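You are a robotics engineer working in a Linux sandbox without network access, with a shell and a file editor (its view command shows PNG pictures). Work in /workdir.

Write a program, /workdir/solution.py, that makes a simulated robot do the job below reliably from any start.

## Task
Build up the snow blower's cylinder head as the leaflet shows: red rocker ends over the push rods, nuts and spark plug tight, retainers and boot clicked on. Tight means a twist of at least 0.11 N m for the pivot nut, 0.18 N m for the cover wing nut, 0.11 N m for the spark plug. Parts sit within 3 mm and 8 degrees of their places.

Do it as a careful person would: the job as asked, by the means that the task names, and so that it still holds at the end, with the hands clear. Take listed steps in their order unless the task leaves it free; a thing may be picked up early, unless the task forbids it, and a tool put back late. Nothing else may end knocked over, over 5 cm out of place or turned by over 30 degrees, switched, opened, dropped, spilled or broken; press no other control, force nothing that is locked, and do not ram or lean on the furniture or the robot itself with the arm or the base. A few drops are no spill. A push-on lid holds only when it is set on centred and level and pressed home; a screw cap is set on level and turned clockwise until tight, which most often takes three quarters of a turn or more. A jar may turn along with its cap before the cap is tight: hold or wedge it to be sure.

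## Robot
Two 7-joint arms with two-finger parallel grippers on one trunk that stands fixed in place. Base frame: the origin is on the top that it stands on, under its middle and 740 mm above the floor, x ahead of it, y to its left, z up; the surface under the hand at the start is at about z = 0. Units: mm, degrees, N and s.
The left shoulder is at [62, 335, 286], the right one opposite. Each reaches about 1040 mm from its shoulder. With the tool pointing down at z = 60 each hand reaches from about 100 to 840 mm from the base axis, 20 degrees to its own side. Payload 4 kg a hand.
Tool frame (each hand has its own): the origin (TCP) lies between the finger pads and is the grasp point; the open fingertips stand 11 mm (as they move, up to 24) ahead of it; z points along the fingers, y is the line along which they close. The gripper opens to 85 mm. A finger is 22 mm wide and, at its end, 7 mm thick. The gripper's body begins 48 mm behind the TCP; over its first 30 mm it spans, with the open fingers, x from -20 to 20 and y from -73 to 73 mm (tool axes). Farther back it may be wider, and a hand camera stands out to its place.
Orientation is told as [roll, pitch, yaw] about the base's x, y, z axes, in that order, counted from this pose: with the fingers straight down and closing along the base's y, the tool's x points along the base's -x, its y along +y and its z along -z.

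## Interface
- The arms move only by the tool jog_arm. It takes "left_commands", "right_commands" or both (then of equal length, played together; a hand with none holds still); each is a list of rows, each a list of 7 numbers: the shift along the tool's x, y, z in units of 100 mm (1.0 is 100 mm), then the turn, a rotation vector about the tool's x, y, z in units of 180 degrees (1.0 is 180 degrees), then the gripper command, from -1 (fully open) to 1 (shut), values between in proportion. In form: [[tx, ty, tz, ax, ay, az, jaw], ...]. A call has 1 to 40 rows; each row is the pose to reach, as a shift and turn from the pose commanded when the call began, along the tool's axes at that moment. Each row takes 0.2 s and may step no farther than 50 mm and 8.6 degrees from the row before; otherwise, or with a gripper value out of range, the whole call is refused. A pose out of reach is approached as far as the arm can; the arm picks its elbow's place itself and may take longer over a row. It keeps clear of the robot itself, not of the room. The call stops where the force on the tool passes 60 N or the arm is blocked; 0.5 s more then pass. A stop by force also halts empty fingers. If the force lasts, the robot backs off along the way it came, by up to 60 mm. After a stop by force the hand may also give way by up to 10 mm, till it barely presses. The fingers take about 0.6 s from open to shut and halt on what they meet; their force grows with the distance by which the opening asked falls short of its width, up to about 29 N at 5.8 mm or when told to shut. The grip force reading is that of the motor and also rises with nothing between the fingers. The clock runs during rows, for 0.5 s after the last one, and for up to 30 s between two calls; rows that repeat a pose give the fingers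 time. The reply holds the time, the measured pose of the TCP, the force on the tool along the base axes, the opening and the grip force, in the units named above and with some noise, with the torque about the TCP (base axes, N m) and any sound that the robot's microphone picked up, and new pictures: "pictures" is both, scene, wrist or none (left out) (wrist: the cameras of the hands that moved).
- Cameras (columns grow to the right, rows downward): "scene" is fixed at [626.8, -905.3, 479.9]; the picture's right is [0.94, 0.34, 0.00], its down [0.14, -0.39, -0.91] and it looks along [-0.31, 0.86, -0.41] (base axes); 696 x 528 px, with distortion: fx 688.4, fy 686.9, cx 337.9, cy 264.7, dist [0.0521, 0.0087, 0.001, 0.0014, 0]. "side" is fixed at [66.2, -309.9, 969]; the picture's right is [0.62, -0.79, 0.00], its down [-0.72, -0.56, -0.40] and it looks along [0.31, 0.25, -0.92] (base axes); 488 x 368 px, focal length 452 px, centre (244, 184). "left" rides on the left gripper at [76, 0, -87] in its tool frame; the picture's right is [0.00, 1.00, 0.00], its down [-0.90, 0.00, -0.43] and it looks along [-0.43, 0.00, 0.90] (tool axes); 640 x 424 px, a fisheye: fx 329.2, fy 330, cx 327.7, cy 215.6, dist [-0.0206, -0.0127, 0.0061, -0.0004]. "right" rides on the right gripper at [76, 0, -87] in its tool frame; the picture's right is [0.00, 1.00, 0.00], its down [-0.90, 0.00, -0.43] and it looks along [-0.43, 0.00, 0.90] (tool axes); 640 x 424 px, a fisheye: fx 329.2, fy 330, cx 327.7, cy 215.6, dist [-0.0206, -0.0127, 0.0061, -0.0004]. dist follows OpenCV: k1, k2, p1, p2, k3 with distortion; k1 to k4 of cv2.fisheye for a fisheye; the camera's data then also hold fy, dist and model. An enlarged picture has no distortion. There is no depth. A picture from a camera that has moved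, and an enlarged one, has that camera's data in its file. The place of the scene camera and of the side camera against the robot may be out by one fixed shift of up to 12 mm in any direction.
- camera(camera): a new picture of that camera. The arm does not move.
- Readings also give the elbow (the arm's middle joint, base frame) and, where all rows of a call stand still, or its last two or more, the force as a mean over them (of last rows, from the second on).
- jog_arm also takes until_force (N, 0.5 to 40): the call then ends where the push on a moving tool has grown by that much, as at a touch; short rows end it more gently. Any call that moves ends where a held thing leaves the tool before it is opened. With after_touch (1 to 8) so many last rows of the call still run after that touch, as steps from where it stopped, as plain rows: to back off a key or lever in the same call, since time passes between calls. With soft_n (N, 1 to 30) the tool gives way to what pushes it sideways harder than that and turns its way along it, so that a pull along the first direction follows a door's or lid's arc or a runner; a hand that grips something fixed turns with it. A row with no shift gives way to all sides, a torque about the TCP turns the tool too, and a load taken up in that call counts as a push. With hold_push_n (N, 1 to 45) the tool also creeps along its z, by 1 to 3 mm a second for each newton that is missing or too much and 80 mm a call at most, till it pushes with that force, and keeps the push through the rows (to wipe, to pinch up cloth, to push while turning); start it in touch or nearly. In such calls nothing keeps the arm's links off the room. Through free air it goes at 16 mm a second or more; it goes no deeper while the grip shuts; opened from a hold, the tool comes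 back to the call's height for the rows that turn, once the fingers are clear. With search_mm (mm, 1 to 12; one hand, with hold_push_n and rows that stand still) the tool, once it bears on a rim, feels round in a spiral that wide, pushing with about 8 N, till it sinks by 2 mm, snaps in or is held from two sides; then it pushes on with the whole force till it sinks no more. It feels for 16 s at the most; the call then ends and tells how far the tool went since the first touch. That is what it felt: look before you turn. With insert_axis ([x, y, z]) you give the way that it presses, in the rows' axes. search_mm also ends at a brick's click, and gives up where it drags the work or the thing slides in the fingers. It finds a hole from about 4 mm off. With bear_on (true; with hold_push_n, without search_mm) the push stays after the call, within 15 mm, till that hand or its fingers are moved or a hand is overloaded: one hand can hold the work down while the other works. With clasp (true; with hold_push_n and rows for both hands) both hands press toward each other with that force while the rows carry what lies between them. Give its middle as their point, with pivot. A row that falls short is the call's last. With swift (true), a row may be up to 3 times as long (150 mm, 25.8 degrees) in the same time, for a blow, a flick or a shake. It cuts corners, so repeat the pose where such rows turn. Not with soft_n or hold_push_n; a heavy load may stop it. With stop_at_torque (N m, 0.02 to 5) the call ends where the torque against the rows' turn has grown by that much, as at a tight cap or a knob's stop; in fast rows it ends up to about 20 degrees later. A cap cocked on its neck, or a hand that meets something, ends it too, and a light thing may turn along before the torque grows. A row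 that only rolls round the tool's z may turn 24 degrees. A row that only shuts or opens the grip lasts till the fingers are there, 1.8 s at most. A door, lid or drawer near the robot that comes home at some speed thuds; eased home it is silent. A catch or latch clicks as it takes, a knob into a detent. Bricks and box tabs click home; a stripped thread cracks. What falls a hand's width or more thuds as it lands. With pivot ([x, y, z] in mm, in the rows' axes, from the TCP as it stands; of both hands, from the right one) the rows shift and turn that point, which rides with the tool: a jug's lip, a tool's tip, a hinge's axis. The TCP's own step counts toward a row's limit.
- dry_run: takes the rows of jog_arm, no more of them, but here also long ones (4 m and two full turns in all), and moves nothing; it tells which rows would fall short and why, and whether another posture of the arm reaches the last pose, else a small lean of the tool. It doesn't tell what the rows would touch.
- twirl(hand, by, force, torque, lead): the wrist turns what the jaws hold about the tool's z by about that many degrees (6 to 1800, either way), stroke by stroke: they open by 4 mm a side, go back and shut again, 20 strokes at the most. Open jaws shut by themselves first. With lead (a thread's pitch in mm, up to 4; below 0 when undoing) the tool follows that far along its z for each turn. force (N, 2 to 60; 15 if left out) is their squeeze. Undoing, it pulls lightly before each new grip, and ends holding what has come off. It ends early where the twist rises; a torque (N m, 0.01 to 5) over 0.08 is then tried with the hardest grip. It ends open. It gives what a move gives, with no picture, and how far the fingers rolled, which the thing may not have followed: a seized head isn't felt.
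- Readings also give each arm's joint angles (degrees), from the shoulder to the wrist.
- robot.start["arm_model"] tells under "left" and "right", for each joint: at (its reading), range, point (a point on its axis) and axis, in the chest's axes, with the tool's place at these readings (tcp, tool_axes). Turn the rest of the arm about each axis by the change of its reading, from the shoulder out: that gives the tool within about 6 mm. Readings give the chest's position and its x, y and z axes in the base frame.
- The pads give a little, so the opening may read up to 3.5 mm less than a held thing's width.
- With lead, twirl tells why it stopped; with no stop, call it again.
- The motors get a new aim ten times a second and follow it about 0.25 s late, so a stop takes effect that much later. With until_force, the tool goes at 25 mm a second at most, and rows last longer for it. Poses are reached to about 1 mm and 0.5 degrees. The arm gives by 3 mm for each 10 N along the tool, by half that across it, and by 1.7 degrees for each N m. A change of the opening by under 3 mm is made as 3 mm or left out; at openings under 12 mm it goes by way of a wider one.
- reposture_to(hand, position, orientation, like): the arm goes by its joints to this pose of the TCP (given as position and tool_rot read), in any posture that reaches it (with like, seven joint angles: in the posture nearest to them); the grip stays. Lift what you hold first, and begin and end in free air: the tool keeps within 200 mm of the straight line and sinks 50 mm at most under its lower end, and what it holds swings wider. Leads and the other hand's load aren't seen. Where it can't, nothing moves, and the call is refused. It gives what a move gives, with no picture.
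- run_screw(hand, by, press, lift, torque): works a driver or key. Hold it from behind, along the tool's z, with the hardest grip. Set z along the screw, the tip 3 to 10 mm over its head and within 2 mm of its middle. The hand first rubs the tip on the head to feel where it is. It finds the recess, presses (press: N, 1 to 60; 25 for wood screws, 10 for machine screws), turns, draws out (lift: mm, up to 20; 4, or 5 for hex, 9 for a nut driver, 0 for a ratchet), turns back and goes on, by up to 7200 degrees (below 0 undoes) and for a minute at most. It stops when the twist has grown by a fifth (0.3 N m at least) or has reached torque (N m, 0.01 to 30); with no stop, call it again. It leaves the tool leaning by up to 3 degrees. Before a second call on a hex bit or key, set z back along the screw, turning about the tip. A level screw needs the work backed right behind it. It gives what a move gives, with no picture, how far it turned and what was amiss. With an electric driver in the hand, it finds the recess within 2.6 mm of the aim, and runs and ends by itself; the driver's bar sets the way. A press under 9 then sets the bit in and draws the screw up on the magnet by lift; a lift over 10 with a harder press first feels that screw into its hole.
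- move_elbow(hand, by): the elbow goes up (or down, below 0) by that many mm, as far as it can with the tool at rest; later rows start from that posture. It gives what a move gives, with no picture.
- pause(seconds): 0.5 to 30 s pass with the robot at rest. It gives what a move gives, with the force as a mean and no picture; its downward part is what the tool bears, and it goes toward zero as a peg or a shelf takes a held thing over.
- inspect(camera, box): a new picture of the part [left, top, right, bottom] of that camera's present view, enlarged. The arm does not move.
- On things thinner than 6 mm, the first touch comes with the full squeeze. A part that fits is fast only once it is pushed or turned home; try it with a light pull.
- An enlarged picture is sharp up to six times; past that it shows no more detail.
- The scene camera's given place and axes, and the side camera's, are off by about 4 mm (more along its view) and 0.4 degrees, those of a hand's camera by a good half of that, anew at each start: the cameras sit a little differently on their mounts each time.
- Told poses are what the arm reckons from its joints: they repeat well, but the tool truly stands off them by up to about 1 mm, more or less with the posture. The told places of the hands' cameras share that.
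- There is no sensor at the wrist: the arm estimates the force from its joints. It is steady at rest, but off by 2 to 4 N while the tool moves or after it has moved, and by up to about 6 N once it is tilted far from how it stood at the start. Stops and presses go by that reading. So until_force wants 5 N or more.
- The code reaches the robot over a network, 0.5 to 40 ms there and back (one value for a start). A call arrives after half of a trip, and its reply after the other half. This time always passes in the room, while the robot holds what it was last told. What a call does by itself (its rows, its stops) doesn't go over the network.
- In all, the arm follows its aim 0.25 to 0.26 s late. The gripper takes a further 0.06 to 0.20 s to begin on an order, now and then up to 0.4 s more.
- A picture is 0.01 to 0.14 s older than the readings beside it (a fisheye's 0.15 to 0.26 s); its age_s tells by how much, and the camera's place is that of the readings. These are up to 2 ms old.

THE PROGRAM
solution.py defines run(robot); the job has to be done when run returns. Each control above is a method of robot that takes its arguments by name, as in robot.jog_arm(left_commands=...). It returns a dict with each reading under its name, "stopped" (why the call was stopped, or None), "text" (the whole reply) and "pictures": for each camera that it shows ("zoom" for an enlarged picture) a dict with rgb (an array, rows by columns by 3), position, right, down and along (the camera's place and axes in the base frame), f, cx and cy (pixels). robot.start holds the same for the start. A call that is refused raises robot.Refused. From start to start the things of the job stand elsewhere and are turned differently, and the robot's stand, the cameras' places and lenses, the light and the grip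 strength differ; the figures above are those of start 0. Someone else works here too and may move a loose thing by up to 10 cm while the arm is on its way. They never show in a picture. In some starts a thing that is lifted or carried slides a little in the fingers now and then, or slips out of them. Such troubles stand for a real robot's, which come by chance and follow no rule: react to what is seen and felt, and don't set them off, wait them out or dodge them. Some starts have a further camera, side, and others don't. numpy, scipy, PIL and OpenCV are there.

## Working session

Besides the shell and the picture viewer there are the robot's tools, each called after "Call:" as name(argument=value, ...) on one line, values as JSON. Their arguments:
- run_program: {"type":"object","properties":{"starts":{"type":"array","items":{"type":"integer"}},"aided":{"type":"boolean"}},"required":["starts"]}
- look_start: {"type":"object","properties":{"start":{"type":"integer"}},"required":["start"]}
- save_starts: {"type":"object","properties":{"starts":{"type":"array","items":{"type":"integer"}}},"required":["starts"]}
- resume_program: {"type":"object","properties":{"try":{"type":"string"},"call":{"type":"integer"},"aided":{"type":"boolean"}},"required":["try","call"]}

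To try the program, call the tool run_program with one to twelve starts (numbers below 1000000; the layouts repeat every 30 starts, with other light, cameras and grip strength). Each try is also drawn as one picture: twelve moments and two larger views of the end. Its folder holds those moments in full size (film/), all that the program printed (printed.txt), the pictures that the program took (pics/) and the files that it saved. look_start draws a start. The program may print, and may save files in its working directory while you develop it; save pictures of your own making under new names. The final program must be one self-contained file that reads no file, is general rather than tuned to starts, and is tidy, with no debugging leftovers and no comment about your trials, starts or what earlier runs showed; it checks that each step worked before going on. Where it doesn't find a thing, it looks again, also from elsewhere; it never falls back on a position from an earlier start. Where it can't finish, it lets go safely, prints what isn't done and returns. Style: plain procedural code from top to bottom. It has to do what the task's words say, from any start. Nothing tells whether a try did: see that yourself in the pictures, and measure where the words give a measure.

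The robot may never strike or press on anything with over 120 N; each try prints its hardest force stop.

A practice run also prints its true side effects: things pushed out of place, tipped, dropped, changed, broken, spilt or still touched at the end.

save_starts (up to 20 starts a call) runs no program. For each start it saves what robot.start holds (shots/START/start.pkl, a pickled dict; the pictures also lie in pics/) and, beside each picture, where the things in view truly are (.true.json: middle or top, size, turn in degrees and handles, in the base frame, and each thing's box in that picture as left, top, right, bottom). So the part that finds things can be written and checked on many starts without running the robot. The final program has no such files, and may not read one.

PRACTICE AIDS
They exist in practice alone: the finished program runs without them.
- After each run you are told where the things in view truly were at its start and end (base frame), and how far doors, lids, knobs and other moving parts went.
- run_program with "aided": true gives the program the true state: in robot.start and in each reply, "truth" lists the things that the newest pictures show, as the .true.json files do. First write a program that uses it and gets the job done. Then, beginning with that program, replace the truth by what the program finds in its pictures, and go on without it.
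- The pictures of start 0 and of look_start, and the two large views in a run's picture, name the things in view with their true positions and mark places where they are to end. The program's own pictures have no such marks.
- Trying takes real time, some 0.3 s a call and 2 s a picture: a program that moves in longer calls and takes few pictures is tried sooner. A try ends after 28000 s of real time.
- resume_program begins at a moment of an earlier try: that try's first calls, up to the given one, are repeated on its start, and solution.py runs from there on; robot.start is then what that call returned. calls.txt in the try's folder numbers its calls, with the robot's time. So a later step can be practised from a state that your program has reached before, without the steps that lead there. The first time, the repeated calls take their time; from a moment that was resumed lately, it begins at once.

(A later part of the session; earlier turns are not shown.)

```bash
cd /workdir; cat src/55_finding.py src/57_survey.py
```

```text
# --------------------------------------------------------------------------------------
# Finding parts by their colours and silhouettes
# --------------------------------------------------------------------------------------

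WOODEN = ("small board", "large board")


def soft_step(x):
    return 0.5 + 0.5 * np.tanh(x)


def balanced(view, gain):
    """Brightness, redness and yellowness of each pixel once the camera's colour cast is taken out."""
    red, green, blue = np.log(view["smooth"] * np.float32(gain) + 3).transpose(2, 0, 1)
    return np.exp(green), 100 * (red - green), 100 * (green - blue)


def colour_maps(view):
    """How well each pixel goes with each colour of the parts, from 0 to 1."""
    if "maps" not in view:
        light, redness, yellowness = balanced(view, state["gain"][view["hand"]])
        grey = soft_step((31 - redness - yellowness) / 9)
        gold = soft_step((yellowness - 0.5 * redness - 50) / 8) * soft_step((light - 40) / 12) * soft_step((60 - redness) / 8)
        orange = soft_step((redness - 0.6 * yellowness - 19) / 4) * soft_step((light * np.exp(redness / 100) - 70) / 15)
        foreign = np.maximum(grey, np.maximum(gold, orange))
        view["maps"] = {"dark": np.maximum(grey * soft_step((125 - light) / 35), 0.7 * soft_step((24 - light) / 6)),
                        "steel": (0.5 + 0.5 * grey * np.tanh((light - 50) / 20)) * (1 - gold),
                        "white": np.sqrt(grey) * soft_step((light - 110) / 30), "gold": gold, "orange": orange,
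                        "red": orange * soft_step((redness - yellowness - 45) / 15), "grey": grey,
                        "board": np.maximum(soft_step((redness - 25) / 3) * (1 - orange), 0.5 * orange),
                        "foreign": foreign, "wood": 1 - foreign}
    return view["maps"]


def paint(canvas, points, value):
    if len(points) > 2:
        cv2.fillConvexPoly(canvas, cv2.convexHull(np.int32(np.clip(points, -3e4, 3e4) * 8 + 0.5)), value, shift=3)


def silhouette(view, solids, T, canvas=None):
    canvas = np.zeros(view["rgb"].shape[:2], np.uint8) if canvas is None else canvas
    for body in solids:
        points = apply(T, body["corners"])
        if apply(inv(view["pose"]), points)[:, 2].min() < 20:
            points = apply(T, np.linspace(body["edges"][:, 0], body["edges"][:, 1], 30).reshape(-1, 3))
            points = points[apply(inv(view["pose"]), points)[:, 2] > 20]
        paint(canvas, pixels(view, points), 1)
    return canvas


def unclaimed(view, but=()):
    """The pixels that neither the fingers nor any known thing account for."""
    canvas = silhouette(view, finger_solids(view["gap"], view["gap"]), view["tool"])
    for name, thing in things.items():
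        if name not in but and name not in WOODEN:
            silhouette(view, SHAPES[thing["kind"]]["solids"], thing["pose"], canvas)
    return 1 - cv2.dilate(canvas, np.ones((5, 5), np.uint8)).astype(np.float32)


def sampled(picture, view, points):
    return cv2.remap(picture, pixels(view, points).astype(np.float32), None, cv2.INTER_LINEAR)


def level_grid(centre, radius, step, height=0.0):
    steps = np.arange(-radius, radius + 1, float(step))
    return np.dstack([*np.meshgrid(centre[0] + steps, centre[1] + steps), np.full((len(steps),) * 2, float(height))])


def find_sites(views, masks, centre, radius, colour="foreign", heights=(5, 17)):
    """Places round the centre where something unknown lies, as (middle, half width)."""
    ground = level_grid(centre, radius, 2)
    found = np.zeros(ground.shape[:2], bool)
    for height in heights:
        seen = sum(sampled(mask, view, ground + Z * height) for view, mask in zip(views, masks))
        coloured = sum(sampled(colour_maps(view)[colour] * mask, view, ground + Z * height) for view, mask in zip(views, masks))
        found |= coloured > 0.55 * seen + 0.15
    on_leaflet = apply(inv(things["leaflet"]["pose"]), ground)
    found &= (on_leaflet[..., 1] < -6) | (np.abs(on_leaflet[..., 0]) > 240)
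    found = cv2.morphologyEx(found.astype(np.uint8), cv2.MORPH_CLOSE, np.ones((3, 3), np.uint8))
    stats = cv2.connectedComponentsWithStats(found)[2][1:]
    return [(ground[y, x] + (w - 1, h - 1, 12), float(max(w, h)))
            for x, y, w, h, area in sorted(stats, key=lambda row: -row[4]) if area >= 22 and max(w, h) < 110]


def attitudes(kind):
    """The ways in which a part of this kind may be turned."""
    ups, yaw_step, yaw_span = RESTS[kind]
    round_part = kind in ("spring", "retainer", "nut", "rod", "boot", "plug")
    return np.array([turn(Z * yaw) @ turn_between(unit(up), Z) for up in ups
                     for yaw in range(0, 1 if round_part and abs(up[2]) > 0.99 else yaw_span, yaw_step)])


def leaning(tilts, azimuths=(0,)):
    return [turn(Z * azimuth) @ turn(Y * tilt) @ Z for tilt in tilts for azimuth in (azimuths if tilt % 180 else (0,))]


RESTS = {"spring": (leaning((0, 30, 60, 90)), 20, 360), "retainer": (leaning((0, 25, 45, 65, 90)), 20, 360),
         "nut": (leaning((0, 30, 60, 90)), 20, 360), "rod": (leaning((0, 78, 90)), 6, 360),
         "boot": (leaning((0, 70, 90, 110, 180)), 12, 360), "plug": (leaning((0, 64, 77, 90, 103, 116)), 10, 360),
         "rocker": ([turn(Y * roll) @ turn(X * pitch) @ Z for roll in (0, 90, 180, 270) for pitch in (-16, 0, 16)]
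                    + leaning((35,), (0, 180)), 10, 360),
         "wing nut": (leaning((0, 25, 50, 80, 110, 145, 180), range(0, 180, 45)), 20, 360),
         "cover": (leaning((0,)), 6, 180)}


def silhouette_search(kind, site, views, masks, levels=(0, 6, 12)):
    """The poses at the site at which the part's silhouette goes best with the views, with their scores."""
    form, turns, (middle, extent) = SHAPES[kind], attitudes(kind), site
    scale = max(1.2, form["radius"] / 18)
    half, spread = int(form["radius"] / scale) + 4, max(8.0, extent - form["radius"] / 2)
    colours = sorted({body["colour"] for body in form["solids"]})
    lifts = -(form["corners"] @ turns[:, 2].T).min(axis=0)
    steps = np.arange(-spread, spread + 0.1, max(scale, spread / 14))
    grid = np.stack(np.meshgrid(steps, steps, np.array(levels, float)), axis=-1).reshape(-1, 3)
    places = middle * (1, 1, 0) + grid + lifts[:, None, None] * Z
    centre = places.mean(axis=(0, 1))
    total = np.zeros(places.shape[:2])
    for view, mask in zip(views, masks):
        sight = unit(centre - eye_of(view))
        axes = turn_between(Z, sight)[:, :2]
        distance = norm(centre - eye_of(view))

        def flattened(points):
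            return points @ axes / scale / (1 + points @ sight / distance)[..., None]

        offsets = flattened(places - centre)
        wide = int(np.abs(offsets).max()) + 1
        lattice = np.arange(-wide - half, wide + half + 1) * scale
        plane = centre + np.dstack(np.meshgrid(lattice, lattice)) @ axes.T
        crop = np.stack([sampled((2 * colour_maps(view)[colour] - 1) * mask, view, plane) for colour in colours + ["wood"]])
        patches = np.lib.stride_tricks.sliding_window_view(crop, (len(crop), 2 * half + 1, 2 * half + 1))
        templates = np.zeros((len(turns), *patches.shape[-3:]), np.float32)
        for template, R in zip(templates, turns):
            labels = np.zeros(template.shape[1:], np.uint8)
            for body in sorted(form["solids"], key=lambda body: -body["middle"] @ R.T @ sight):
                paint(labels, 0.94 * flattened(body["corners"] @ R.T) + half, 1 + colours.index(body["colour"]))
            template[:-1] = (labels == np.arange(1, len(crop))[:, None, None]) * (0.6 / np.count_nonzero(labels))
            rim = (cv2.dilate(labels, np.ones((5, 5), np.uint8)) > 0) & (labels == 0)
            template[-1] = rim * (0.4 / rim.sum())
        scores = templates.reshape(len(turns), -1) @ patches.reshape((2 * wide + 1) ** 2, -1).T
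        total += np.take_along_axis(scores, (np.round(offsets) + wide).astype(int) @ (1, 2 * wide + 1), axis=1) / len(views)
    return [(total[i].max(), pose(turns[i], places[i, total[i].argmax()])) for i in np.argsort(-total.max(axis=1))]


def silhouette_match(kind, T, views, masks):
    """How well the colours in and round the part's silhouette go with it, from -1 to 1."""
    sums, weights = np.zeros(2), np.zeros(2)
    for view, mask in zip(views, masks):
        maps = colour_maps(view)
        solids = sorted(SHAPES[kind]["solids"], key=lambda body: -norm(apply(T, body["middle"]) - eye_of(view)))
        labels = np.zeros(mask.shape, np.uint8)
        for i, body in enumerate(solids):
            paint(labels, pixels(view, apply(T, body["corners"])), i + 1)
        per_mm = view["f"] / norm(T[:3, 3] - eye_of(view))
        rim = (cv2.dilate(labels, np.ones((int(3 * per_mm) * 2 + 1,) * 2, np.uint8)) > 0) & (labels == 0)
        for part, region, colour in [(0, labels == i + 1, body["colour"]) for i, body in enumerate(solids)] + [(1, rim, "wood")]:
            sums[part] += (2 * maps[colour][region] - 1) @ mask[region] / per_mm ** 2
            weights[part] += (0.15 + 0.85 * mask[region]).sum() / per_mm ** 2
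    return float(sums / (weights + 5) @ (0.6, 0.4))


def same_attitude(kind, A, B):
    if kind in ("rocker", "wing nut", "cover"):
        twins = (B,) if kind == "rocker" else (B, B @ upright(0, 0, 0, 180))
        return min(norm(step_between(A, twin)[3:]) for twin in twins) < 24
    apart = angle(A[:3, 2], B[:3, 2])
    return (apart if kind in ("boot", "plug") else min(apart, 180 - apart)) < 24


def bulky(but=()):
    return [(SHAPES[thing["kind"]]["solids"], thing["pose"]) for name, thing in things.items()
            if name not in but and thing["kind"] in ("head", "cover", "trunk", "leaflet")]


def lowest(kind, T):
    return float(apply(T, SHAPES[kind]["corners"])[:, 2].min())


def laid_flat(kind, T):
    """The nearest pose in which the part rests flat on the bench or a board, if there is one close by."""
    up = T[2, :3]
    rests = {"rocker": (Z, X, -X), "plug": (Z,), "wing nut": (Z, -Z), "cover": (Z,)}.get(kind, (Z, -Z, unit(up * (1, 1, 0))))
    rest = max(rests, key=lambda rest: rest @ up)
    if angle(rest, up) > 16:
        return None
    flat = pose(T[:3, :3] @ turn_between(rest, up), T[:3, 3])
    level = min((0, 11.8), key=lambda level: abs(level - lowest(kind, flat)))
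    return shifted(flat, Z * (level - lowest(kind, flat))) if abs(level - lowest(kind, flat)) < 6.5 else None


def fitted(kind, T, views, masks, covers):
    """The pose refined on the edges, and how sure it is that the part lies there, from about 0 to 1."""
    form = SHAPES[kind]
    per_mm = min(view["f"] / norm(T[:3, 3] - eye_of(view)) for view in views)
    reaches = [max(3, int(mm * per_mm)) for mm in ((12, 6, 3, 2) if kind == "cover" else (4, 2, 0.8))]
    poses = [(0, refine(form, T, views, firmness_of((4, 4, 4, 12, 12, 12)), reaches, covers))]
    for flat in filter(lambda flat: flat is not None, (laid_flat(kind, T), laid_flat(kind, poses[0][1]))):
        poses.append((0.05, refine(form, flat, views, firmness_of((4, 4, 0.4, 0.1, 0.1, 12)), reaches, covers)))
    return max([(0.5 * silhouette_match(kind, T, views, masks) + 0.6 * edge_match(form, T, views, covers, max(1.0, 0.25 * per_mm))
                 + bonus + 0.05 * min(0.0, lowest(kind, T) + 1.5), T) for bonus, T in poses], key=lambda fit: fit[0])


def showing(point, views, masks, share=0.5):
    """The views in which nothing known hides the point, and their masks."""
    clear = [i for i, (view, mask) in enumerate(zip(views, masks)) if sampled(mask, view, point + PROBES[None]).mean() > share]
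    return [views[i] for i in clear], [masks[i] for i in clear]


def identify(site, kinds, views, masks, but=(), tries=4):
    """For each likely kind, the best fit at the site as (sureness, kind, pose)."""
    views, masks = showing(site[0], views, masks)
    ranked = {kind: silhouette_search(kind, site, views, masks) for kind in kinds
              if views and SHAPES[kind]["radius"] < 2.3 * site[1] + 8}
    least = max([0.1] + [poses[0][0] - 0.25 for poses in ranked.values()])
    results = []
    for kind, poses in ranked.items():
        starts = []
        for score, T in poses:
            if score > least and len(starts) < tries and not any(same_attitude(kind, T, start) for start in starts):
                starts.append(T)
        starts += [T for score, T in poses if score > least and T[2, 2] > 0.999 and not any(T is start for start in starts)][:1]
        if kind == "plug":
            starts = [T @ upright(0, 0, 0, spin) for T in starts[:2] for spin in (0, 20, 40)]
        if kind == "boot":
            starts += [T @ FLIP for T in starts]
        fits = [fitted(kind, T, views, masks, bulky(but)) for T in starts]
        if fits:
            sureness, T = max(fits, key=lambda fit: fit[0])
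            results.append((sureness, kind, T))
    return sorted(results, key=lambda result: -result[0])


# --------------------------------------------------------------------------------------
# Locating the head, the boards and the leaflet
# --------------------------------------------------------------------------------------

BENCH_COLOUR, DECK_COLOUR = np.array([177.0, 150.0, 110.6]), np.array([155.0, 155.0, 155.0])


def colour_gain(views, grid, colour):
    """The factors that give the surface under this grid its known colour."""
    seen = np.concatenate([sampled(view["smooth"], view, grid).reshape(-1, 3) for view in views])
    return colour / np.median(seen[(seen.max(axis=1) < 245) & (seen.max(axis=1) > 5)], axis=0)


def find_rectangle(views, colour, size, grid, allowed, yaws=range(0, 180, 3)):
    """The pose on the grid at which a rectangle of this colour stands out best from what is round it."""
    masks = [unclaimed(view, [name for name in things if things[name]["kind"] not in ("trunk", "arm base")]) for view in views]
    seen = sum(sampled(mask, view, grid) for view, mask in zip(views, masks))
    picture = sum(sampled((2 * colour_maps(view)[colour] - 1) * mask, view, grid) for view, mask in zip(views, masks))
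    picture /= np.maximum(seen, 1)
    step = grid[0, 1, 0] - grid[0, 0, 0]
    offsets = level_grid((0, 0), step * int((norm(size) / 2 + 25) / step), step)
    best = (-np.inf, None)
    for yaw in yaws:
        beyond = (np.abs(offsets @ turn(Z * yaw))[..., :2] - np.array(size) / 2).max(axis=2)
        within, round_it = (beyond < 0) & (beyond > -35), (beyond > 0) & (beyond < 18)
        kernel = np.float32(within / within.sum() - round_it / round_it.sum())
        scores = np.where(allowed, cv2.filter2D(picture, -1, kernel, borderType=cv2.BORDER_CONSTANT), -np.inf)
        if scores.max() > best[0]:
            best = (scores.max(), upright(*grid.reshape(-1, 3)[scores.argmax(), :2], 0, yaw))
    return best[1]


def fit_level(kind, starts, views, covers=(), reaches=(14, 8, 4, 3)):
    """The best fit of a thing that stands on the bench, from these starting poses, as (edge match, pose)."""
    poses = [levelled(refine(SHAPES[kind], T, views, firmness_of((12, 12, 0.03, 0.01, 0.01, 6)), reaches, covers))
             for T in starts]
    return max([(edge_match(SHAPES[kind], T, views, covers), T) for T in poses], key=lambda fit: fit[0])


def find_head(views, centre, radius):
    grid = level_grid(centre, radius + 130, 4, DECK)
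    T = find_rectangle(views, "grey", (168, 118), grid, np.linalg.norm(grid[..., :2] - centre[:2], axis=2) < radius)
    return fit_level("head", [T, T @ upright(0, 0, 0, 180)], views)


def find_furnishings(views):
    """Locates the head, the boards to its left and right and the leaflet behind them. Tells whether all were seen."""
    state["gain"] = {views[0]["hand"]: colour_gain(views, level_grid((330, -120), 230, 8), BENCH_COLOUR)}
    head_match, head = find_head(views, np.array([330.0, -170.0, 0]), 330)
    grid = level_grid(head[:3, 3], 540, 4, 12)
    away = grid - head[:3, 3]
    beside = (np.linalg.norm(away, axis=2) > 150) & (np.linalg.norm(away, axis=2) < 390)
    boards = [find_rectangle(views, "board", size, grid, beside & (side * away @ unit([-0.4, 1, 0]) > 110))
              for size, side in (((200, 170), 1), ((220, 170), -1))]
    row = np.degrees(np.arctan2(*(boards[1] - boards[0])[1::-1, 3]))
    matches = [head_match]
    for name, T in zip(WOODEN, boards):
        match, T = fit_level(name, [T @ upright(0, 0, 0, 90 * round(wrap(row - yaw_of(T)) / 90))], views,
                             [(SHAPES["head"]["solids"], head)])
        things[name] = {"kind": name, "pose": T}
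        matches.append(match)
    things["head"] = {"kind": "head", "pose": head}
    state["bench"] = bench = upright(*things["small board"]["pose"][:2, 3], 0, yaw_of(things["small board"]["pose"]))
    grid = level_grid(apply(bench, (380, 190, 0)), 400, 4)
    T = find_rectangle(views, "foreign", (430, 40), grid, np.abs(apply(inv(bench), grid)[..., :2] - (380, 175)).max(axis=2) < 70,
                       yaw_of(bench) + np.arange(-20, 21, 2))
    match, T = fit_level("leaflet", [T @ pose(None, (x, -20, 0)) for x in (-20, 0, 20)], views)
    things["leaflet"] = {"kind": "leaflet", "pose": T}
    log("furnishings", np.round(matches + [match], 2))
    return min(matches) > 0.2


def move_head(T):
    for thing in things.values():
        if "seat" in thing:
            thing["pose"] = T @ inv(things["head"]["pose"]) @ thing["pose"]
    things["head"]["pose"] = T


def find_head_again(hand):
    middle = things["head"]["pose"][:3, 3]
    views = look_at(hand, middle + 50 * Z, 220, 400, 3, list(things))
    if views:
        match, T = max([find_head(views, middle, 130), fit_level("head", [things["head"]["pose"]], views)],
                       key=lambda fit: fit[0])
        log("head again", round(match, 2), step_between(things["head"]["pose"], T), fit=("head", T, views, ()))
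        if match > 0.25:
            move_head(T)
            state["lost"].pop("head", None)


def calibrate_on_head(hand):
    """Finds the colour cast and the mounting error of this hand's camera from views of the head."""
    activate(hand)
    state["gain"].setdefault(hand, state["gain"]["right"])
    for _ in range(3):
        middle = things["head"]["pose"][:3, 3]
        views = look_at(hand, middle + 60 * Z, 115, 280, 4, ["head"])
        if not views:
            return
        before, state["gain"][hand] = state["gain"][hand], colour_gain(views, level_grid(middle, 45, 3, DECK), DECK_COLOUR)
        match, T = find_head(views, middle, 110)
        if match > 0.25 and norm(T[:3, 3] - middle) < 30:
            T = calibrate(hand, T, views)
            log("calibrated", hand, len(views), round(match, 2), state["mount"][hand], step_between(things["head"]["pose"], T), fit=("head", T, [aligned(view) for view in views], ()))
            return move_head(T)
        state["gain"][hand] = before
        find_head_again(hand)
    raise Trouble("the cylinder head was not found again from close by")


def survey_bench():
    """Finds the furnishings from high over the bench and sets up both hand cameras."""
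    for x, aside, z in ((330, 0, 490), (280, 70, 520), (370, 120, 500)):
        lookout = pose(turn(Z * 215) @ turn(Y * -6) @ DOWN, (x, min(-250, tool_pose("left")[1, 3] - 300) - aside, z))
        follow("right", sweep("right", tool_pose("right"), lookout) + [lookout] * 2)
        if find_furnishings([snap("right", np.array([*p, 0.0]), 420) for p in ((230, 50), (380, -190), (500, -420))]):
            break
    else:
        raise Trouble("the cylinder head and the parts boards were not found")
    park("right")
    behind = apply(inv(state["bench"]), tool_pose("left")[:3, 3])[1]
    glide("left", shifted(tool_pose("left"), -state["bench"][:3, 1] * max(0, behind - 120)))
    for hand in HANDS:
        calibrate_on_head(hand)


# --------------------------------------------------------------------------------------
# Keeping track of the loose parts
# --------------------------------------------------------------------------------------

COUNTS = {"spring": 2, "retainer": 2, "rod": 2, "rocker": 2, "nut": 2, "plug": 1, "cover": 1, "wing nut": 1, "boot": 1}
SURE = 0.58     # from this sureness on, a fit is taken to be a part


def loose_parts(kinds=tuple(COUNTS)):
    return [name for name, thing in things.items() if thing["kind"] in kinds and "seat" not in thing]


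def missing_kinds():
    kinds = [thing["kind"] for thing in things.values()]
    return [kind for kind in COUNTS if kinds.count(kind) < COUNTS[kind]]


def add_part(kind, T):
    """Notes a part that was missing, unless it would lie in another one."""
    if kind not in missing_kinds() or any(norm(things[name]["pose"][:3, 3] - T[:3, 3]) < 9 for name in loose_parts()):
        return False
    name = next(name for name in (kind + " 1", kind + " 2") if name not in things)
    things[name] = {"kind": kind, "pose": T, "failed": []}
    if kind not in missing_kinds():
        state["lost"].pop(kind, None)
    log("found", name, T[:3, 3], T[:3, 2])
    return True


def forget(name, last_seen):
    log("forget", name, last_seen)
    state["lost"][things.pop(name)["kind"]] = last_seen * (1, 1, 0)


def forget_vanished(views):
    for name in loose_parts():
        kind, T = things[name]["kind"], things[name]["pose"]
        clear, masks = showing(T[:3, 3], views, [unclaimed(view, [name]) for view in views], 0.99)
        if clear and kind != "rod" and fitted(kind, T, clear, masks, bulky([name]))[0] < 0.42:
            forget(name, T[:3, 3])


def note_rods_in_holders(views):
    for x in (-80, 80) if "rod" in missing_kinds() else ():
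        T = things["small board"]["pose"] @ pose(None, (x, 60, 45))
        covers = bulky() + [(SHAPES["small board"]["solids"], things["small board"]["pose"])]
        T = refine(SHAPES["rod"], T, views, firmness_of((1.5, 1.5, 0.4, 1, 1, 1)), (5, 3), covers)
        log("rod in holder", round(edge_match(SHAPES["rod"], T, views, covers), 2))
        if edge_match(SHAPES["rod"], T, views, covers) > 0.35:
            add_part("rod", T)


def note_parts(views, centre, radius):
    """Brings what is known about the loose parts round the centre up to date."""
    forget_vanished(views)
    note_rods_in_holders(views)
    masks = [unclaimed(view) for view in views]
    for middle, extent in find_sites(views, masks, centre, radius + 40, "orange", (45,)) if "cover" in missing_kinds() else ():
        for sureness, kind, T in identify((middle + 30 * Z, extent), ["cover"], views, masks):
            if sureness > SURE - 0.08:
                add_part(kind, T)
    tried = []
    while True:
        masks = [unclaimed(view) for view in views]
        fits = []
        for site in find_sites(views, masks, centre, radius):
            if site[1] < 70 and not any(norm(site[0] - middle) < 2.5 and abs(site[1] - extent) < 2.5 for middle, extent in tried):
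                kinds = [kind for kind in missing_kinds() if kind != "cover"]
                found = [(sureness + 0.25 * min(1, SHAPES[kind]["radius"] / site[1]), kind, T)
                         for sureness, kind, T in identify(site, kinds, views, masks, tries=2) if sureness > SURE]
                log("site", site[0][:2], site[1], [(round(fit[0], 2), fit[1]) for fit in found])
                if found:
                    fits.append(max(found, key=lambda fit: fit[0]))
                else:
                    tried.append(site)
        if not [add_part(kind, T) for _, kind, T in sorted(fits, key=lambda fit: -fit[0])].count(True):
            return


def search_round(hand, centre, radius, count=2):
    """Looks for parts round the centre, from other sides than before."""
    earlier = state.setdefault("searched from", {}).setdefault((*np.round(centre[:2] / 60), radius), [])
    views = look_at(hand, centre + 10 * Z, radius + 25, 150 + 1.5 * radius, count, loose_parts(["cover"]), earlier)
    earlier += [eye_of(view) for view in views]
    for board in WOODEN:
        if views and norm(things[board]["pose"][:3, 3] - centre) < 120:
            match, T = fit_level(board, [things[board]["pose"]], views, bulky())
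            log("board", round(match, 2), step_between(things[board]["pose"], T), fit=(board, T, views, bulky()))
            if match > 0.3:
                things[board]["pose"] = T
    if views:
        note_parts(views, centre, radius)


def hand_for(point):
    """The hand that has the best view of the point, the one at work if it will do."""
    def sides(hand):
        return sum(reach_margin(hand, rolled(hand, point + 110 * Z + 45 * turn(Z * yaw) @ X, -Z, 0)) > 6
                   for yaw in range(0, 360, 45))

    hand = state["hand"]
    return hand if sides(hand) >= min(6, sides(other(hand))) else other(hand)


def search_for(kinds):
    """Looks over the bench, ever wider and with both hands, until no part of these kinds is missing."""
    zones = [(things[name]["pose"][:3, 3], 190) for name in (*WOODEN, "head")]
    outskirts = [(apply(state["bench"], (x, y, 0)), 190) for x, y in ((240, -200), (520, -170), (0, -200), (650, 30),
                                                                      (-170, 30), (40, 170))]
    clues = [(state["lost"][kind], 130) for kind in kinds if kind in state["lost"]]
    for hand, places in (("right", clues + zones + clues + zones[:2]), ("left", clues + zones[::2]), ("right", outskirts + zones)):
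        for centre, radius in places:
            if not set(kinds) & set(missing_kinds()):
                return
            activate(hand_for(centre) if radius < 190 else hand)
            search_round(state["hand"], centre, radius)
```

```bash
cd /workdir; cat src/60_planning.py src/70_handling.py
```

```text
# --------------------------------------------------------------------------------------
# Planning a move: a grasp, and where the part goes with it (to its seat, or down again on the bench)
# --------------------------------------------------------------------------------------

ROUND = ("spring", "retainer", "rod", "nut", "plug", "boot")
REVERSIBLE = ("spring", "retainer", "rod")

# Where the pads may bear: the closing axis (None: any across z), the width, the two ends of the
# line of contact, and whether the part can be fitted in that grip.
GRIPS = {
    "spring": [(None, 20, -10 * Z, 10 * Z, True), (Z, 22, -8 * X, 8 * X, False), (Z, 22, -8 * Y, 8 * Y, False)],
    "retainer": [(None, 22, -3.5 * Z, 3.5 * Z, True), (Z, 8, -9 * X, 9 * X, False), (Z, 8, -9 * Y, 9 * Y, False)],
    "rod": [(None, 6, 12 * Z, 31 * Z, True), (None, 6, -12 * Z, -31 * Z, True)],
    "rocker": [(X, 12, (0, 19, -2.5), (0, 35, -2.5), True), (X, 10, (0, -19, -3.5), (0, -35, -4.5), True),
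               (X, 13.7, (0, -11, -1), (0, 11, -1), False), (Z, 11, (0, -11, -1), (0, 11, -1), False),
               (Y, 72, (-4.5, 0, -4.2), (4.5, 0, -4.2), False)],
    "nut": [(None, 16.6, -6 * Z, 6 * Z, True), (Z, 13, -7 * X, 7 * X, False), (Z, 13, -7 * Y, 7 * Y, False)],
    "plug": [(None, 12, -3 * Z, 20 * Z, True)],
    "cover": [(None, 29.6, 28 * Z, 39 * Z, True)],
    "wing nut": [(Y, 16, -8.5 * Z, 0.5 * Z, True), (X, 37.4, 1 * Z, 8 * Z, True)],
    "boot": [(None, 20, -8 * Z, 16 * Z, True)],
}
LEAN = {"retainer": 35, "nut": 24, "spring": 14, "rocker": 20, "wing nut": 10}   # a part rights itself from this lean
FIT_TILT = {"rod": 50}     # how far the tool may stand off the part's axis while the part is fitted
PAD_PLACES = np.array([(across, depth) for across in (0, -4, 4, -8, 8) for depth in (-6, -3, -1.5, 0, 1.5, 3, 5, 8)])
KNOWN_GRASPS = {}


def closing_axes(axis, P):
    """The directions in the part's frame along which the fingers might close."""
    if axis is not None:
        return [axis, -axis]
    level = np.cross(P[2, :3], Z)
    level = unit(level) if norm(level) > 0.15 else X
    return [turn(Z * azimuth) @ level for azimuth in range(0, 360, 15)]


def grasps(kind, P):
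    """Grasps of a part at the pose P, the firmest first. Their pose is the tool's, in the part's frame."""
    key = (kind, *P[2].round(3))
    if key not in KNOWN_GRASPS:
        KNOWN_GRASPS[key] = sorted(list_grasps(kind, P), key=lambda grasp: -grasp["merit"])
    return KNOWN_GRASPS[key]


def list_grasps(kind, P):
    found = []
    for axis, width, one_end, other_end, fits in GRIPS[kind]:
        line = np.linspace(one_end, other_end, 21)
        tips = np.array([(x, y * (width / 2 + 13), fingertip(width)) for x in (-11, 11) for y in (-1, 1)])
        for y in closing_axes(axis, P):
            if abs(y @ P[2, :3]) > 0.72:
                continue
            down = -Z if abs(y[2]) < 0.5 else unit(y * (y @ P[2, :3]) - P[2, :3])
            for swing in np.arange(-180, 180, 7.5):
                z = turn(y * swing) @ down
                tilt = angle(z, -P[2, :3])
                if tilt > 57:
                    continue
                R = np.column_stack([np.cross(y, z), y, z])
                middles = np.c_[PAD_PLACES[:, 0], 0 * PAD_PLACES[:, 0], fingertip(width) - PAD_PLACES[:, 1]]
                on_pad = middles[:, None] + (line - line[10]) @ R
                covered = ((np.abs(on_pad[..., 0]) < 10.5) & (on_pad[..., 2] < fingertip(width) - 0.8)).mean(axis=1)
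                length = covered * norm(line[-1] - line[0])
                origins = line[10] - middles @ R.T
                low = apply(P, origins)[:, 2] + (tips @ R.T @ P[2, :3]).min()
                family = (width, *line[10], *np.round(R, 2).ravel())
                for i in np.flatnonzero((length > 3.9) & (low > 0.9)):
                    merit = (min(length[i], 11) * 0.5 + 2 * covered[i] - 0.2 * abs(PAD_PLACES[i, 0]) - (tilt / 30) ** 2
                             - 4 * abs(y @ P[2, :3]) - 0.05 * abs(PAD_PLACES[i, 1] - 3))
                    found.append({"pose": pose(R, origins[i]), "width": width, "fits": fits, "merit": merit,
                                  "family": family, "off axis": angle(z, -Z)})
    return found


def access(hand, T, width, cloud, sideways=True):
    """How the hand gets to the pose T from above: the room there, the fingers' opening and the poses on the way down."""
    near = cloud[np.linalg.norm(cloud - T[:3, 3], axis=1) < 125]
    room, opening = max([(min(finger_clearance(T, width, opening, near), 4) + 0.1 * (opening - width), opening)
                         for opening in (min(OPEN, width + 12), width + 7)])
    room -= 0.1 * (opening - width)
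    if room < 0.8 or palm_clearance(T, cloud) < 6:
        return None
    for back in (0, 50, 110) if sideways and T[2, 2] > -0.98 else (0,):
        raised = shifted(T, Z * 12)
        turn_up = shifted(raised, -T[:3, 2] * back)
        way = straight(T, raised, 6) + straight(raised, turn_up, 17)
        way += straight(turn_up, shifted(turn_up, Z * max(20, CRUISE - turn_up[2, 3])), 20)
        if all(finger_clearance(A, width, opening, cloud) > min(room - 0.3, 3) and palm_clearance(A, cloud) > 6
               and reach_margin(hand, A) > -2 for A in way):
            return {"room": room, "opening": opening,
                    "way": [shifted(turn_up, Z * max(0, 33 - back)), raised, T]}
    return None


def within_reach(hand, T):
    if reach_margin(hand, T) < 3 or arm_clearance(hand, T) < 0:
        return False
    joints = best_posture(hand, T)
    return elbow_room(hand, joints) > 65 and (joints[5] < 28 or abs(joints[6]) < 160)


def seat_for(hand, name, grasp, seats):
    """The best way to bring the part to one of its seats in this grasp."""
    kind = things[name]["kind"]
    flip = FLIP if kind in REVERSIBLE and grasp["pose"][2, 2] > 0 else np.eye(4)
    if not grasp["fits"] or angle((flip @ grasp["pose"])[:3, 2], -Z) > FIT_TILT.get(kind, 0) + 0.5:
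        return None
    cloud = obstacles([name], seats[0][:3, 3], 260)
    options = []
    for seat in seats:
        T = seat @ flip @ grasp["pose"]
        if within_reach(hand, T) and finger_clearance(T, grasp["width"], grasp["width"] + 7, cloud) > 0.8:
            options.append((min(finger_clearance(T, grasp["width"], grasp["width"] + 12, cloud), 5)
                            + min(reach_margin(hand, T), 25) / 8 - abs(roll_of(hand, T)) / 90, seat @ flip, T))
    for _, seat, T in sorted(options, key=lambda option: -option[0]):
        entry = access(hand, T, grasp["width"], cloud, sideways=False)
        if entry:
            return {**entry, "pose": seat, "seated": True}
    return None


def free_spots(name):
    """Open, level places on the bench or the boards where the part can be set down, the best first."""
    grid = apply(state["bench"], [(x, y, 0) for x in range(-130, 620, 20) for y in range(-190, 130, 20)])
    cloud = obstacles([name])
    level, room = np.zeros(len(grid)), cKDTree(cloud[cloud[:, 2] > 14, :2]).query(grid[:, :2])[0]
    for board in WOODEN:
        beyond = np.abs(apply(inv(things[board]["pose"]), grid)[:, :2]) - SHAPES[board]["corners"][:, :2].max(axis=0)
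        level[beyond.max(axis=1) < 0] = 11.8
        room = np.minimum(room, np.where(beyond.max(axis=1) < 0, -2.2 * beyond.max(axis=1), beyond.max(axis=1) + 5))
    low_parts = [thing["pose"][:2, 3] for other_name, thing in things.items() if other_name != name]
    room = np.minimum(room, cKDTree(low_parts).query(grid[:, :2])[0] - 10)
    grid[:, 2] = level
    tall = cKDTree(cloud[cloud[:, 2] > 85, :2]).query(grid[:, :2])[0]
    merit = (np.minimum(room, 65) + np.minimum(tall, 170) / 4
             - np.linalg.norm(grid - things[name]["pose"][:3, 3], axis=1) / 15)
    spots = []
    for i in np.argsort(-merit):
        if room[i] > max(34, SHAPES[things[name]["kind"]]["radius"] + 8) and all(norm(grid[i] - spot) > 70 for spot in spots):
            spots.append(grid[i])
    return spots[:7]


def rests_for(kind, grasp, upright_only):
    """Poses over the origin in which the part can be let go from this grasp, each with the pose it then settles in."""
    y, z = grasp["pose"][:3, 1], grasp["pose"][:3, 2]
    ups = [Z, -Z] if kind in REVERSIBLE else [Z]
    if not upright_only:
        ups += {"rocker": [X, -X], "wing nut": [Y, -Y], "cover": []}.get(
            kind, [unit(-z * (1, 1, 0))] if abs(z[2]) < 0.99 else [])
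    rests = []
    for up in ups:
        if kind == "rod" and abs(up[2]) > 0.5 or angle(up, -z) > 57 + LEAN.get(kind, 0):
            continue
        lean = min(LEAN.get(kind, 0), max(0, angle(up, -z) - 30))
        held, settled = [pose(turn_between(u, Z)) for u in (turn(unit(np.cross(up, -z)) * lean) @ up, up)]
        held, settled = [shifted(P, -Z * lowest(kind, P)) for P in (held, settled)]
        low = apply(held @ grasp["pose"], finger_hull(grasp["width"], grasp["width"] + 7)["corners"])[:, 2].min()
        if 1.3 - low < (2.5 if kind in LEAN else 0.3):
            rests.append((shifted(held, Z * max(0, 1.3 - low)), settled))
    return rests


def rest_for(hand, name, grasp, seats, moves, memo):
    """A way to set the part down from this grasp, so that this many more moves bring it to its seat."""
    kind = things[name]["kind"]
    for held, settled in rests_for(kind, grasp, moves == 1 and kind != "rod"):
        for number, spot in enumerate(memo["spots"]):
            places = [upright(*spot, yaw) for yaw in range(0, 360, 20)]
            places = [place for place in places if within_reach(hand, place @ held @ grasp["pose"])]
            for place in sorted(places, key=lambda place: -min(reach_margin(hand, place @ held @ grasp["pose"]), 25)
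                                + abs(roll_of(hand, place @ held @ grasp["pose"])) / 10):
                P = place @ settled
                key = (number, moves, *np.round(P[:3, 2] * 2), *np.round(P[:3, 1] * 2 * (kind not in ROUND)))
                entry = memo.get(key, True) and access(hand, place @ held @ grasp["pose"], grasp["width"],
                                                       obstacles([name], spot))
                if entry and key not in memo:
                    memo[key] = any(move_by(either, name, P, seats, moves, memo, 1) for either in (hand, other(hand)))
                if entry and memo[key]:
                    return {**entry, "pose": place @ held, "settled": P, "seated": False}
    return None


def move_by(hand, name, P, seats, moves, memo, choices=6):
    """The first of this many moves that bring the part from the pose P to its seat."""
    kind = things[name]["kind"]
    cloud = obstacles([name], P[:3, 3])
    own = SHAPES[kind]["cloud"]
    best, tried = None, {}
    for grasp in grasps(kind, P):
        G, width = grasp["pose"], grasp["width"]
        if best and (grasp["merit"] + 3.3 < best["merit"] or choices == 0):
            break
        off_axis = min(grasp["off axis"], 180 - grasp["off axis"]) if kind in REVERSIBLE else grasp["off axis"]
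        if moves == 1 and (not grasp["fits"] or off_axis > FIT_TILT.get(kind, 0) + 0.5) or tried.get(grasp["family"], 0) > 3:
            continue
        if moves > 1 and not rests_for(kind, grasp, moves == 2 and kind != "rod"):
            continue
        if among(P @ G, things[name]["failed"], 12, 20):
            continue
        if grasp["family"] not in tried:
            tried[grasp["family"]] = 0 if within_reach(hand, P @ G) and palm_clearance(P @ G, cloud) > 0 else 9
        if tried[grasp["family"]] == 9 or best and grasp["merit"] + 3.3 - abs(roll_of(hand, P @ G)) / 150 < best["merit"]:
            continue
        pick = access(hand, P @ G, width, cloud)
        if not pick or hull_distance(finger_hull(pick["opening"], pick["opening"]), apply(inv(G), own)) < 1.5:
            continue
        merit = grasp["merit"] + min(pick["room"], 3.5) - abs(roll_of(hand, P @ G)) / 150
        if best and merit <= best["merit"]:
            continue
        place = seat_for(hand, name, grasp, seats) if moves == 1 else rest_for(hand, name, grasp, seats, moves - 1, memo)
        tried[grasp["family"]] += 1
        if place:
            best, choices = {"hand": hand, "grasp": grasp, "pick": pick, "place": place, "merit": merit, "moves": moves}, choices - 1
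    return best


def plan_move(name, seats, hands):
    memo = {"spots": free_spots(name)}
    for moves in (1, 2, 3):
        for hand in hands:
            plan = move_by(hand, name, things[name]["pose"], seats, moves, memo)
            if plan:
                return plan
    return None


# --------------------------------------------------------------------------------------
# Looking closely, picking up and setting down
# --------------------------------------------------------------------------------------


def fingers_in(view):
    return [(finger_solids(view["gap"], view["gap"]), view["tool"])]


def neighbours(name):
    """The solids that may hide some of this part."""
    middle = things[name]["pose"][:3, 3]
    return [(SHAPES[thing["kind"]]["solids"], thing["pose"]) for other_name, thing in things.items()
            if other_name != name and norm(thing["pose"][:3, 3] - middle) < SHAPES[thing["kind"]]["radius"] + 120]


def close_fit(kind, starts, views, firmness, covers, reach=3.0):
    """The best fit on the edges of close views, as (edge match, pose). The first start is the likeliest."""
    per_mm = min(view["f"] / norm(starts[0][:3, 3] - eye_of(view)) for view in views)
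    poses = [refine(SHAPES[kind], T, views, firmness, [int(mm * per_mm) + 2 for mm in (reach, reach / 2, 0.6)], covers)
             for T in starts]
    fits = [(edge_match(SHAPES[kind], T, views, covers, max(1.0, 0.2 * per_mm)), T) for T in poses]
    return max(fits, key=lambda fit: fit[0] + 0.08 * (fit is fits[0]))


def nut_uprightness(T, view):
    """Above 0 if the view confirms the way up of this pose of a nut, whose underside is countersunk; 0 if it can't tell."""
    facing = unit(eye_of(view) - T[:3, 3]) @ T[:3, 2]
    if abs(facing) < 0.25:
        return 0.0
    rays = np.array([turn(Z * azimuth) @ X for azimuth in np.arange(0, 360, 7.5)])
    centres = level_grid((0, 0), 0.5, 0.125, 6.3 * np.sign(facing))[:9, :9].reshape(-1, 1, 3)
    inner, outer = [sampled(view["smooth"], view, apply(T, centres + rays * radius)).mean(axis=2) for radius in (4.2, 4.65)]
    contrast = np.median(np.abs(np.log((inner + 10) / (outer + 10))), axis=1).max()
    log("ring", round(facing, 2), round(contrast, 3))
    return facing * np.clip(0.036 - contrast, -0.02, 0.02)


def examine(name):
    """Looks at a loose part from close by and renews its pose."""
    thing = things[name]
    kind, size, middle = thing["kind"], SHAPES[thing["kind"]]["radius"], thing["pose"][:3, 3]
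    views = []
    for hand in (hand_for(middle), other(hand_for(middle))):
        if len(views) < 2:
            activate(hand)
            views += look_at(hand, middle, max(35, 1.2 * size + 8), 180 + size, 2, [name], thing.setdefault("seen from", []))
    thing["seen from"] = [eye_of(view) for view in views] if thing["failed"] else []
    masks = [unclaimed(view, [name]) for view in views]
    if kind == "rod" and views:
        sureness, T = fitted(kind, thing["pose"], views, masks, neighbours(name))
    else:
        fits = identify((middle, size / 2 + 8), [kind], views, masks, [name])
        sureness, _, T = fits[0] if fits else (0, None, None)
    log("examine", name, round(sureness, 2), T is None or (T[:3, 3], T[:3, 2]), fit=T is not None and (kind, T, views, ()))
    if sureness < 0.5:
        forget(name, middle)
        raise Trouble("the %s is not where it was seen" % kind)
    for _ in range(3) if kind == "nut" else ():
        uprightness = sum(nut_uprightness(T, view) for view in views)
        T = T if uprightness >= 0 else T @ FLIP
        if abs(uprightness) > 0.004:
            break
        views += look_at(state["hand"], T[:3, 3], 35, 180 + size, 1, [name], [eye_of(view) for view in views])
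        T = close_fit(kind, [T], views, firmness_of((1, 1, 0.4, 2, 2, 2)), neighbours(name), 1.5)[1]
    thing["pose"] = T


def held_pose(hand):
    return tool_pose(hand) @ state["grip"]


def look_in_hand(hand):
    """Renews the held part's pose in the hand, where it may have slid or swung."""
    kind = things[state["held"][hand]]["kind"]
    if finger_gap(hand) < 2.5:
        raise Trouble("the %s slipped out of the fingers" % kind)
    view = snap(hand, held_pose(hand)[:3, 3], SHAPES[kind]["radius"] + 14)
    pads = pose(None, (0, 0, fingertip(finger_gap(hand)) - 5))
    starts = [view["tool"] @ pads @ pose(turn(Y * swing), (x, 0, z)) @ inv(pads) @ state["grip"]
              for swing in (0, -12, 12) for x, z in ((0, 0), (0, 4), (0, 8), (-4, 2), (4, 2))]
    match, T = close_fit(kind, starts, [view], firmness_of((1.5, 0.5, 1.5, 1, 4, 2), view["tool"]), fingers_in(view))
    log("in hand", round(match, 2), step_between(state["grip"], inv(view["tool"]) @ T), fit=(kind, T, [view], fingers_in(view)))
    state["grip"] = inv(view["tool"]) @ T


def pick_up(name, plan):
    hand, thing, grasp = plan["hand"], things[name], plan["grasp"]
    kind, planned = thing["kind"], thing["pose"]
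    activate(hand)
    thing["failed"].append(plan["pick"]["way"][-1])
    travel(hand, plan["pick"]["way"][0], opening=plan["pick"]["opening"])
    view = snap(hand, planned[:3, 3], SHAPES[kind]["radius"] + 12)
    covers = fingers_in(view) + neighbours(name)
    match, T = close_fit(kind, [planned], [view], firmness_of((1.5, 1.5, 0.4, 0.5, 0.5, 1)), covers, 2)
    log("standoff", round(match, 2), step_between(planned, T), fit=(kind, T, [view], covers))
    if match < 0.2:
        raise Trouble("the %s is not seen under the hand" % kind)
    thing["pose"] = T
    top, raised, goal = [shifted(A, T[:3, 3] - planned[:3, 3]) for A in plan["pick"]["way"]]
    glide(hand, raised, 15)
    glide(hand, goal, 6, 1, until_force=9)
    if norm(tool_pose(hand)[:3, 3] - goal[:3, 3]) < 2.5:
        state["grip"] = inv(tool_pose(hand)) @ T
        state["grip"][1, 3] *= kind not in ROUND
        set_opening(hand, 0)
        log("gap", finger_gap(hand), grasp["width"])
        if -(9 if kind == "boot" else 4) < finger_gap(hand) - grasp["width"] < 2:
            state["held"][hand] = name
            thing["failed"] = []
        else:
            set_opening(hand, plan["pick"]["opening"])
    lifted = follow(hand, straight(tool_pose(hand), raised, 6) + straight(raised, top, 15))
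    if not lifted or not state["held"][hand]:
        raise Trouble("the %s was not picked up" % kind)


def hang(hand):
    """How far the held part may reach below the fingers."""
    form = SHAPES[things[state["held"][hand]]["kind"]]
    return float(max(0, np.linalg.norm(apply(state["grip"], form["corners"]), axis=1).max() - 15))


def rise(hand, by):
    here = tool_pose(hand)
    clear = shifted(here, Z * min(by, 12))
    return follow(hand, straight(here, clear, 6) + straight(clear, shifted(here, Z * by), 25))


def let_go(hand, opening):
    things[state["held"][hand]]["pose"] = held_pose(hand)
    set_opening(hand, opening)
    state["held"][hand] = None


def set_down(hand, place):
    name, goal = state["held"][hand], place["way"][-1]
    kind = things[name]["kind"]
    travel(hand, shifted(goal, Z * 40), hang(hand))
    look_in_hand(hand)
    lean = turn_between((goal @ state["grip"])[:3, 2], place["pose"][:3, 2])
    if 4 < norm(rotvec_of(lean)) < 30 and within_reach(hand, pose(lean @ goal[:3, :3], goal[:3, 3])):
        goal = pose(lean @ goal[:3, :3], goal[:3, 3])
    fingers = apply(goal, finger_hull(finger_gap(hand), place["opening"])["corners"])[:, 2].min()
    goal = shifted(goal, Z * max(lowest(kind, place["pose"]) - lowest(kind, goal @ state["grip"]),
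                                 lowest(kind, place["settled"]) + 1.2 - fingers))
    glide(hand, shifted(goal, Z * 6), 15)
    glide(hand, shifted(goal, -Z * 0.5), 2.5, 1, until_force=6)
    let_go(hand, place["opening"])
    things[name]["pose"] = pose(place["settled"], (*things[name]["pose"][:2, 3], place["settled"][2, 3]))
    rise(hand, 50)


def put_aside(hand):
    """Sets the held part down on an open spot, leaning as it does now."""
    name = state["held"][hand]
    for spot in free_spots(name):
        for yaw in sorted(range(-180, 180, 20), key=abs):
            T = pose(turn(Z * yaw) @ tool_pose(hand)[:3, :3])
            P = T @ state["grip"]
            fingers = apply(T, finger_hull(finger_gap(hand), finger_gap(hand) + 12)["corners"])[:, 2].min()
            T = shifted(T, spot - P[:3, 3] * (1, 1, 0) + Z * max(-lowest(things[name]["kind"], P), 1.3 - fingers))
            entry = within_reach(hand, T) and access(hand, T, finger_gap(hand) + 5, obstacles([name], spot), False)
            if entry:
                P = T @ state["grip"]
                return set_down(hand, {**entry, "pose": P, "settled": shifted(P, Z * (spot[2] - lowest(things[name]["kind"], P)))})
    raise Trouble("there is no room to set the %s down" % things[name]["kind"])
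```

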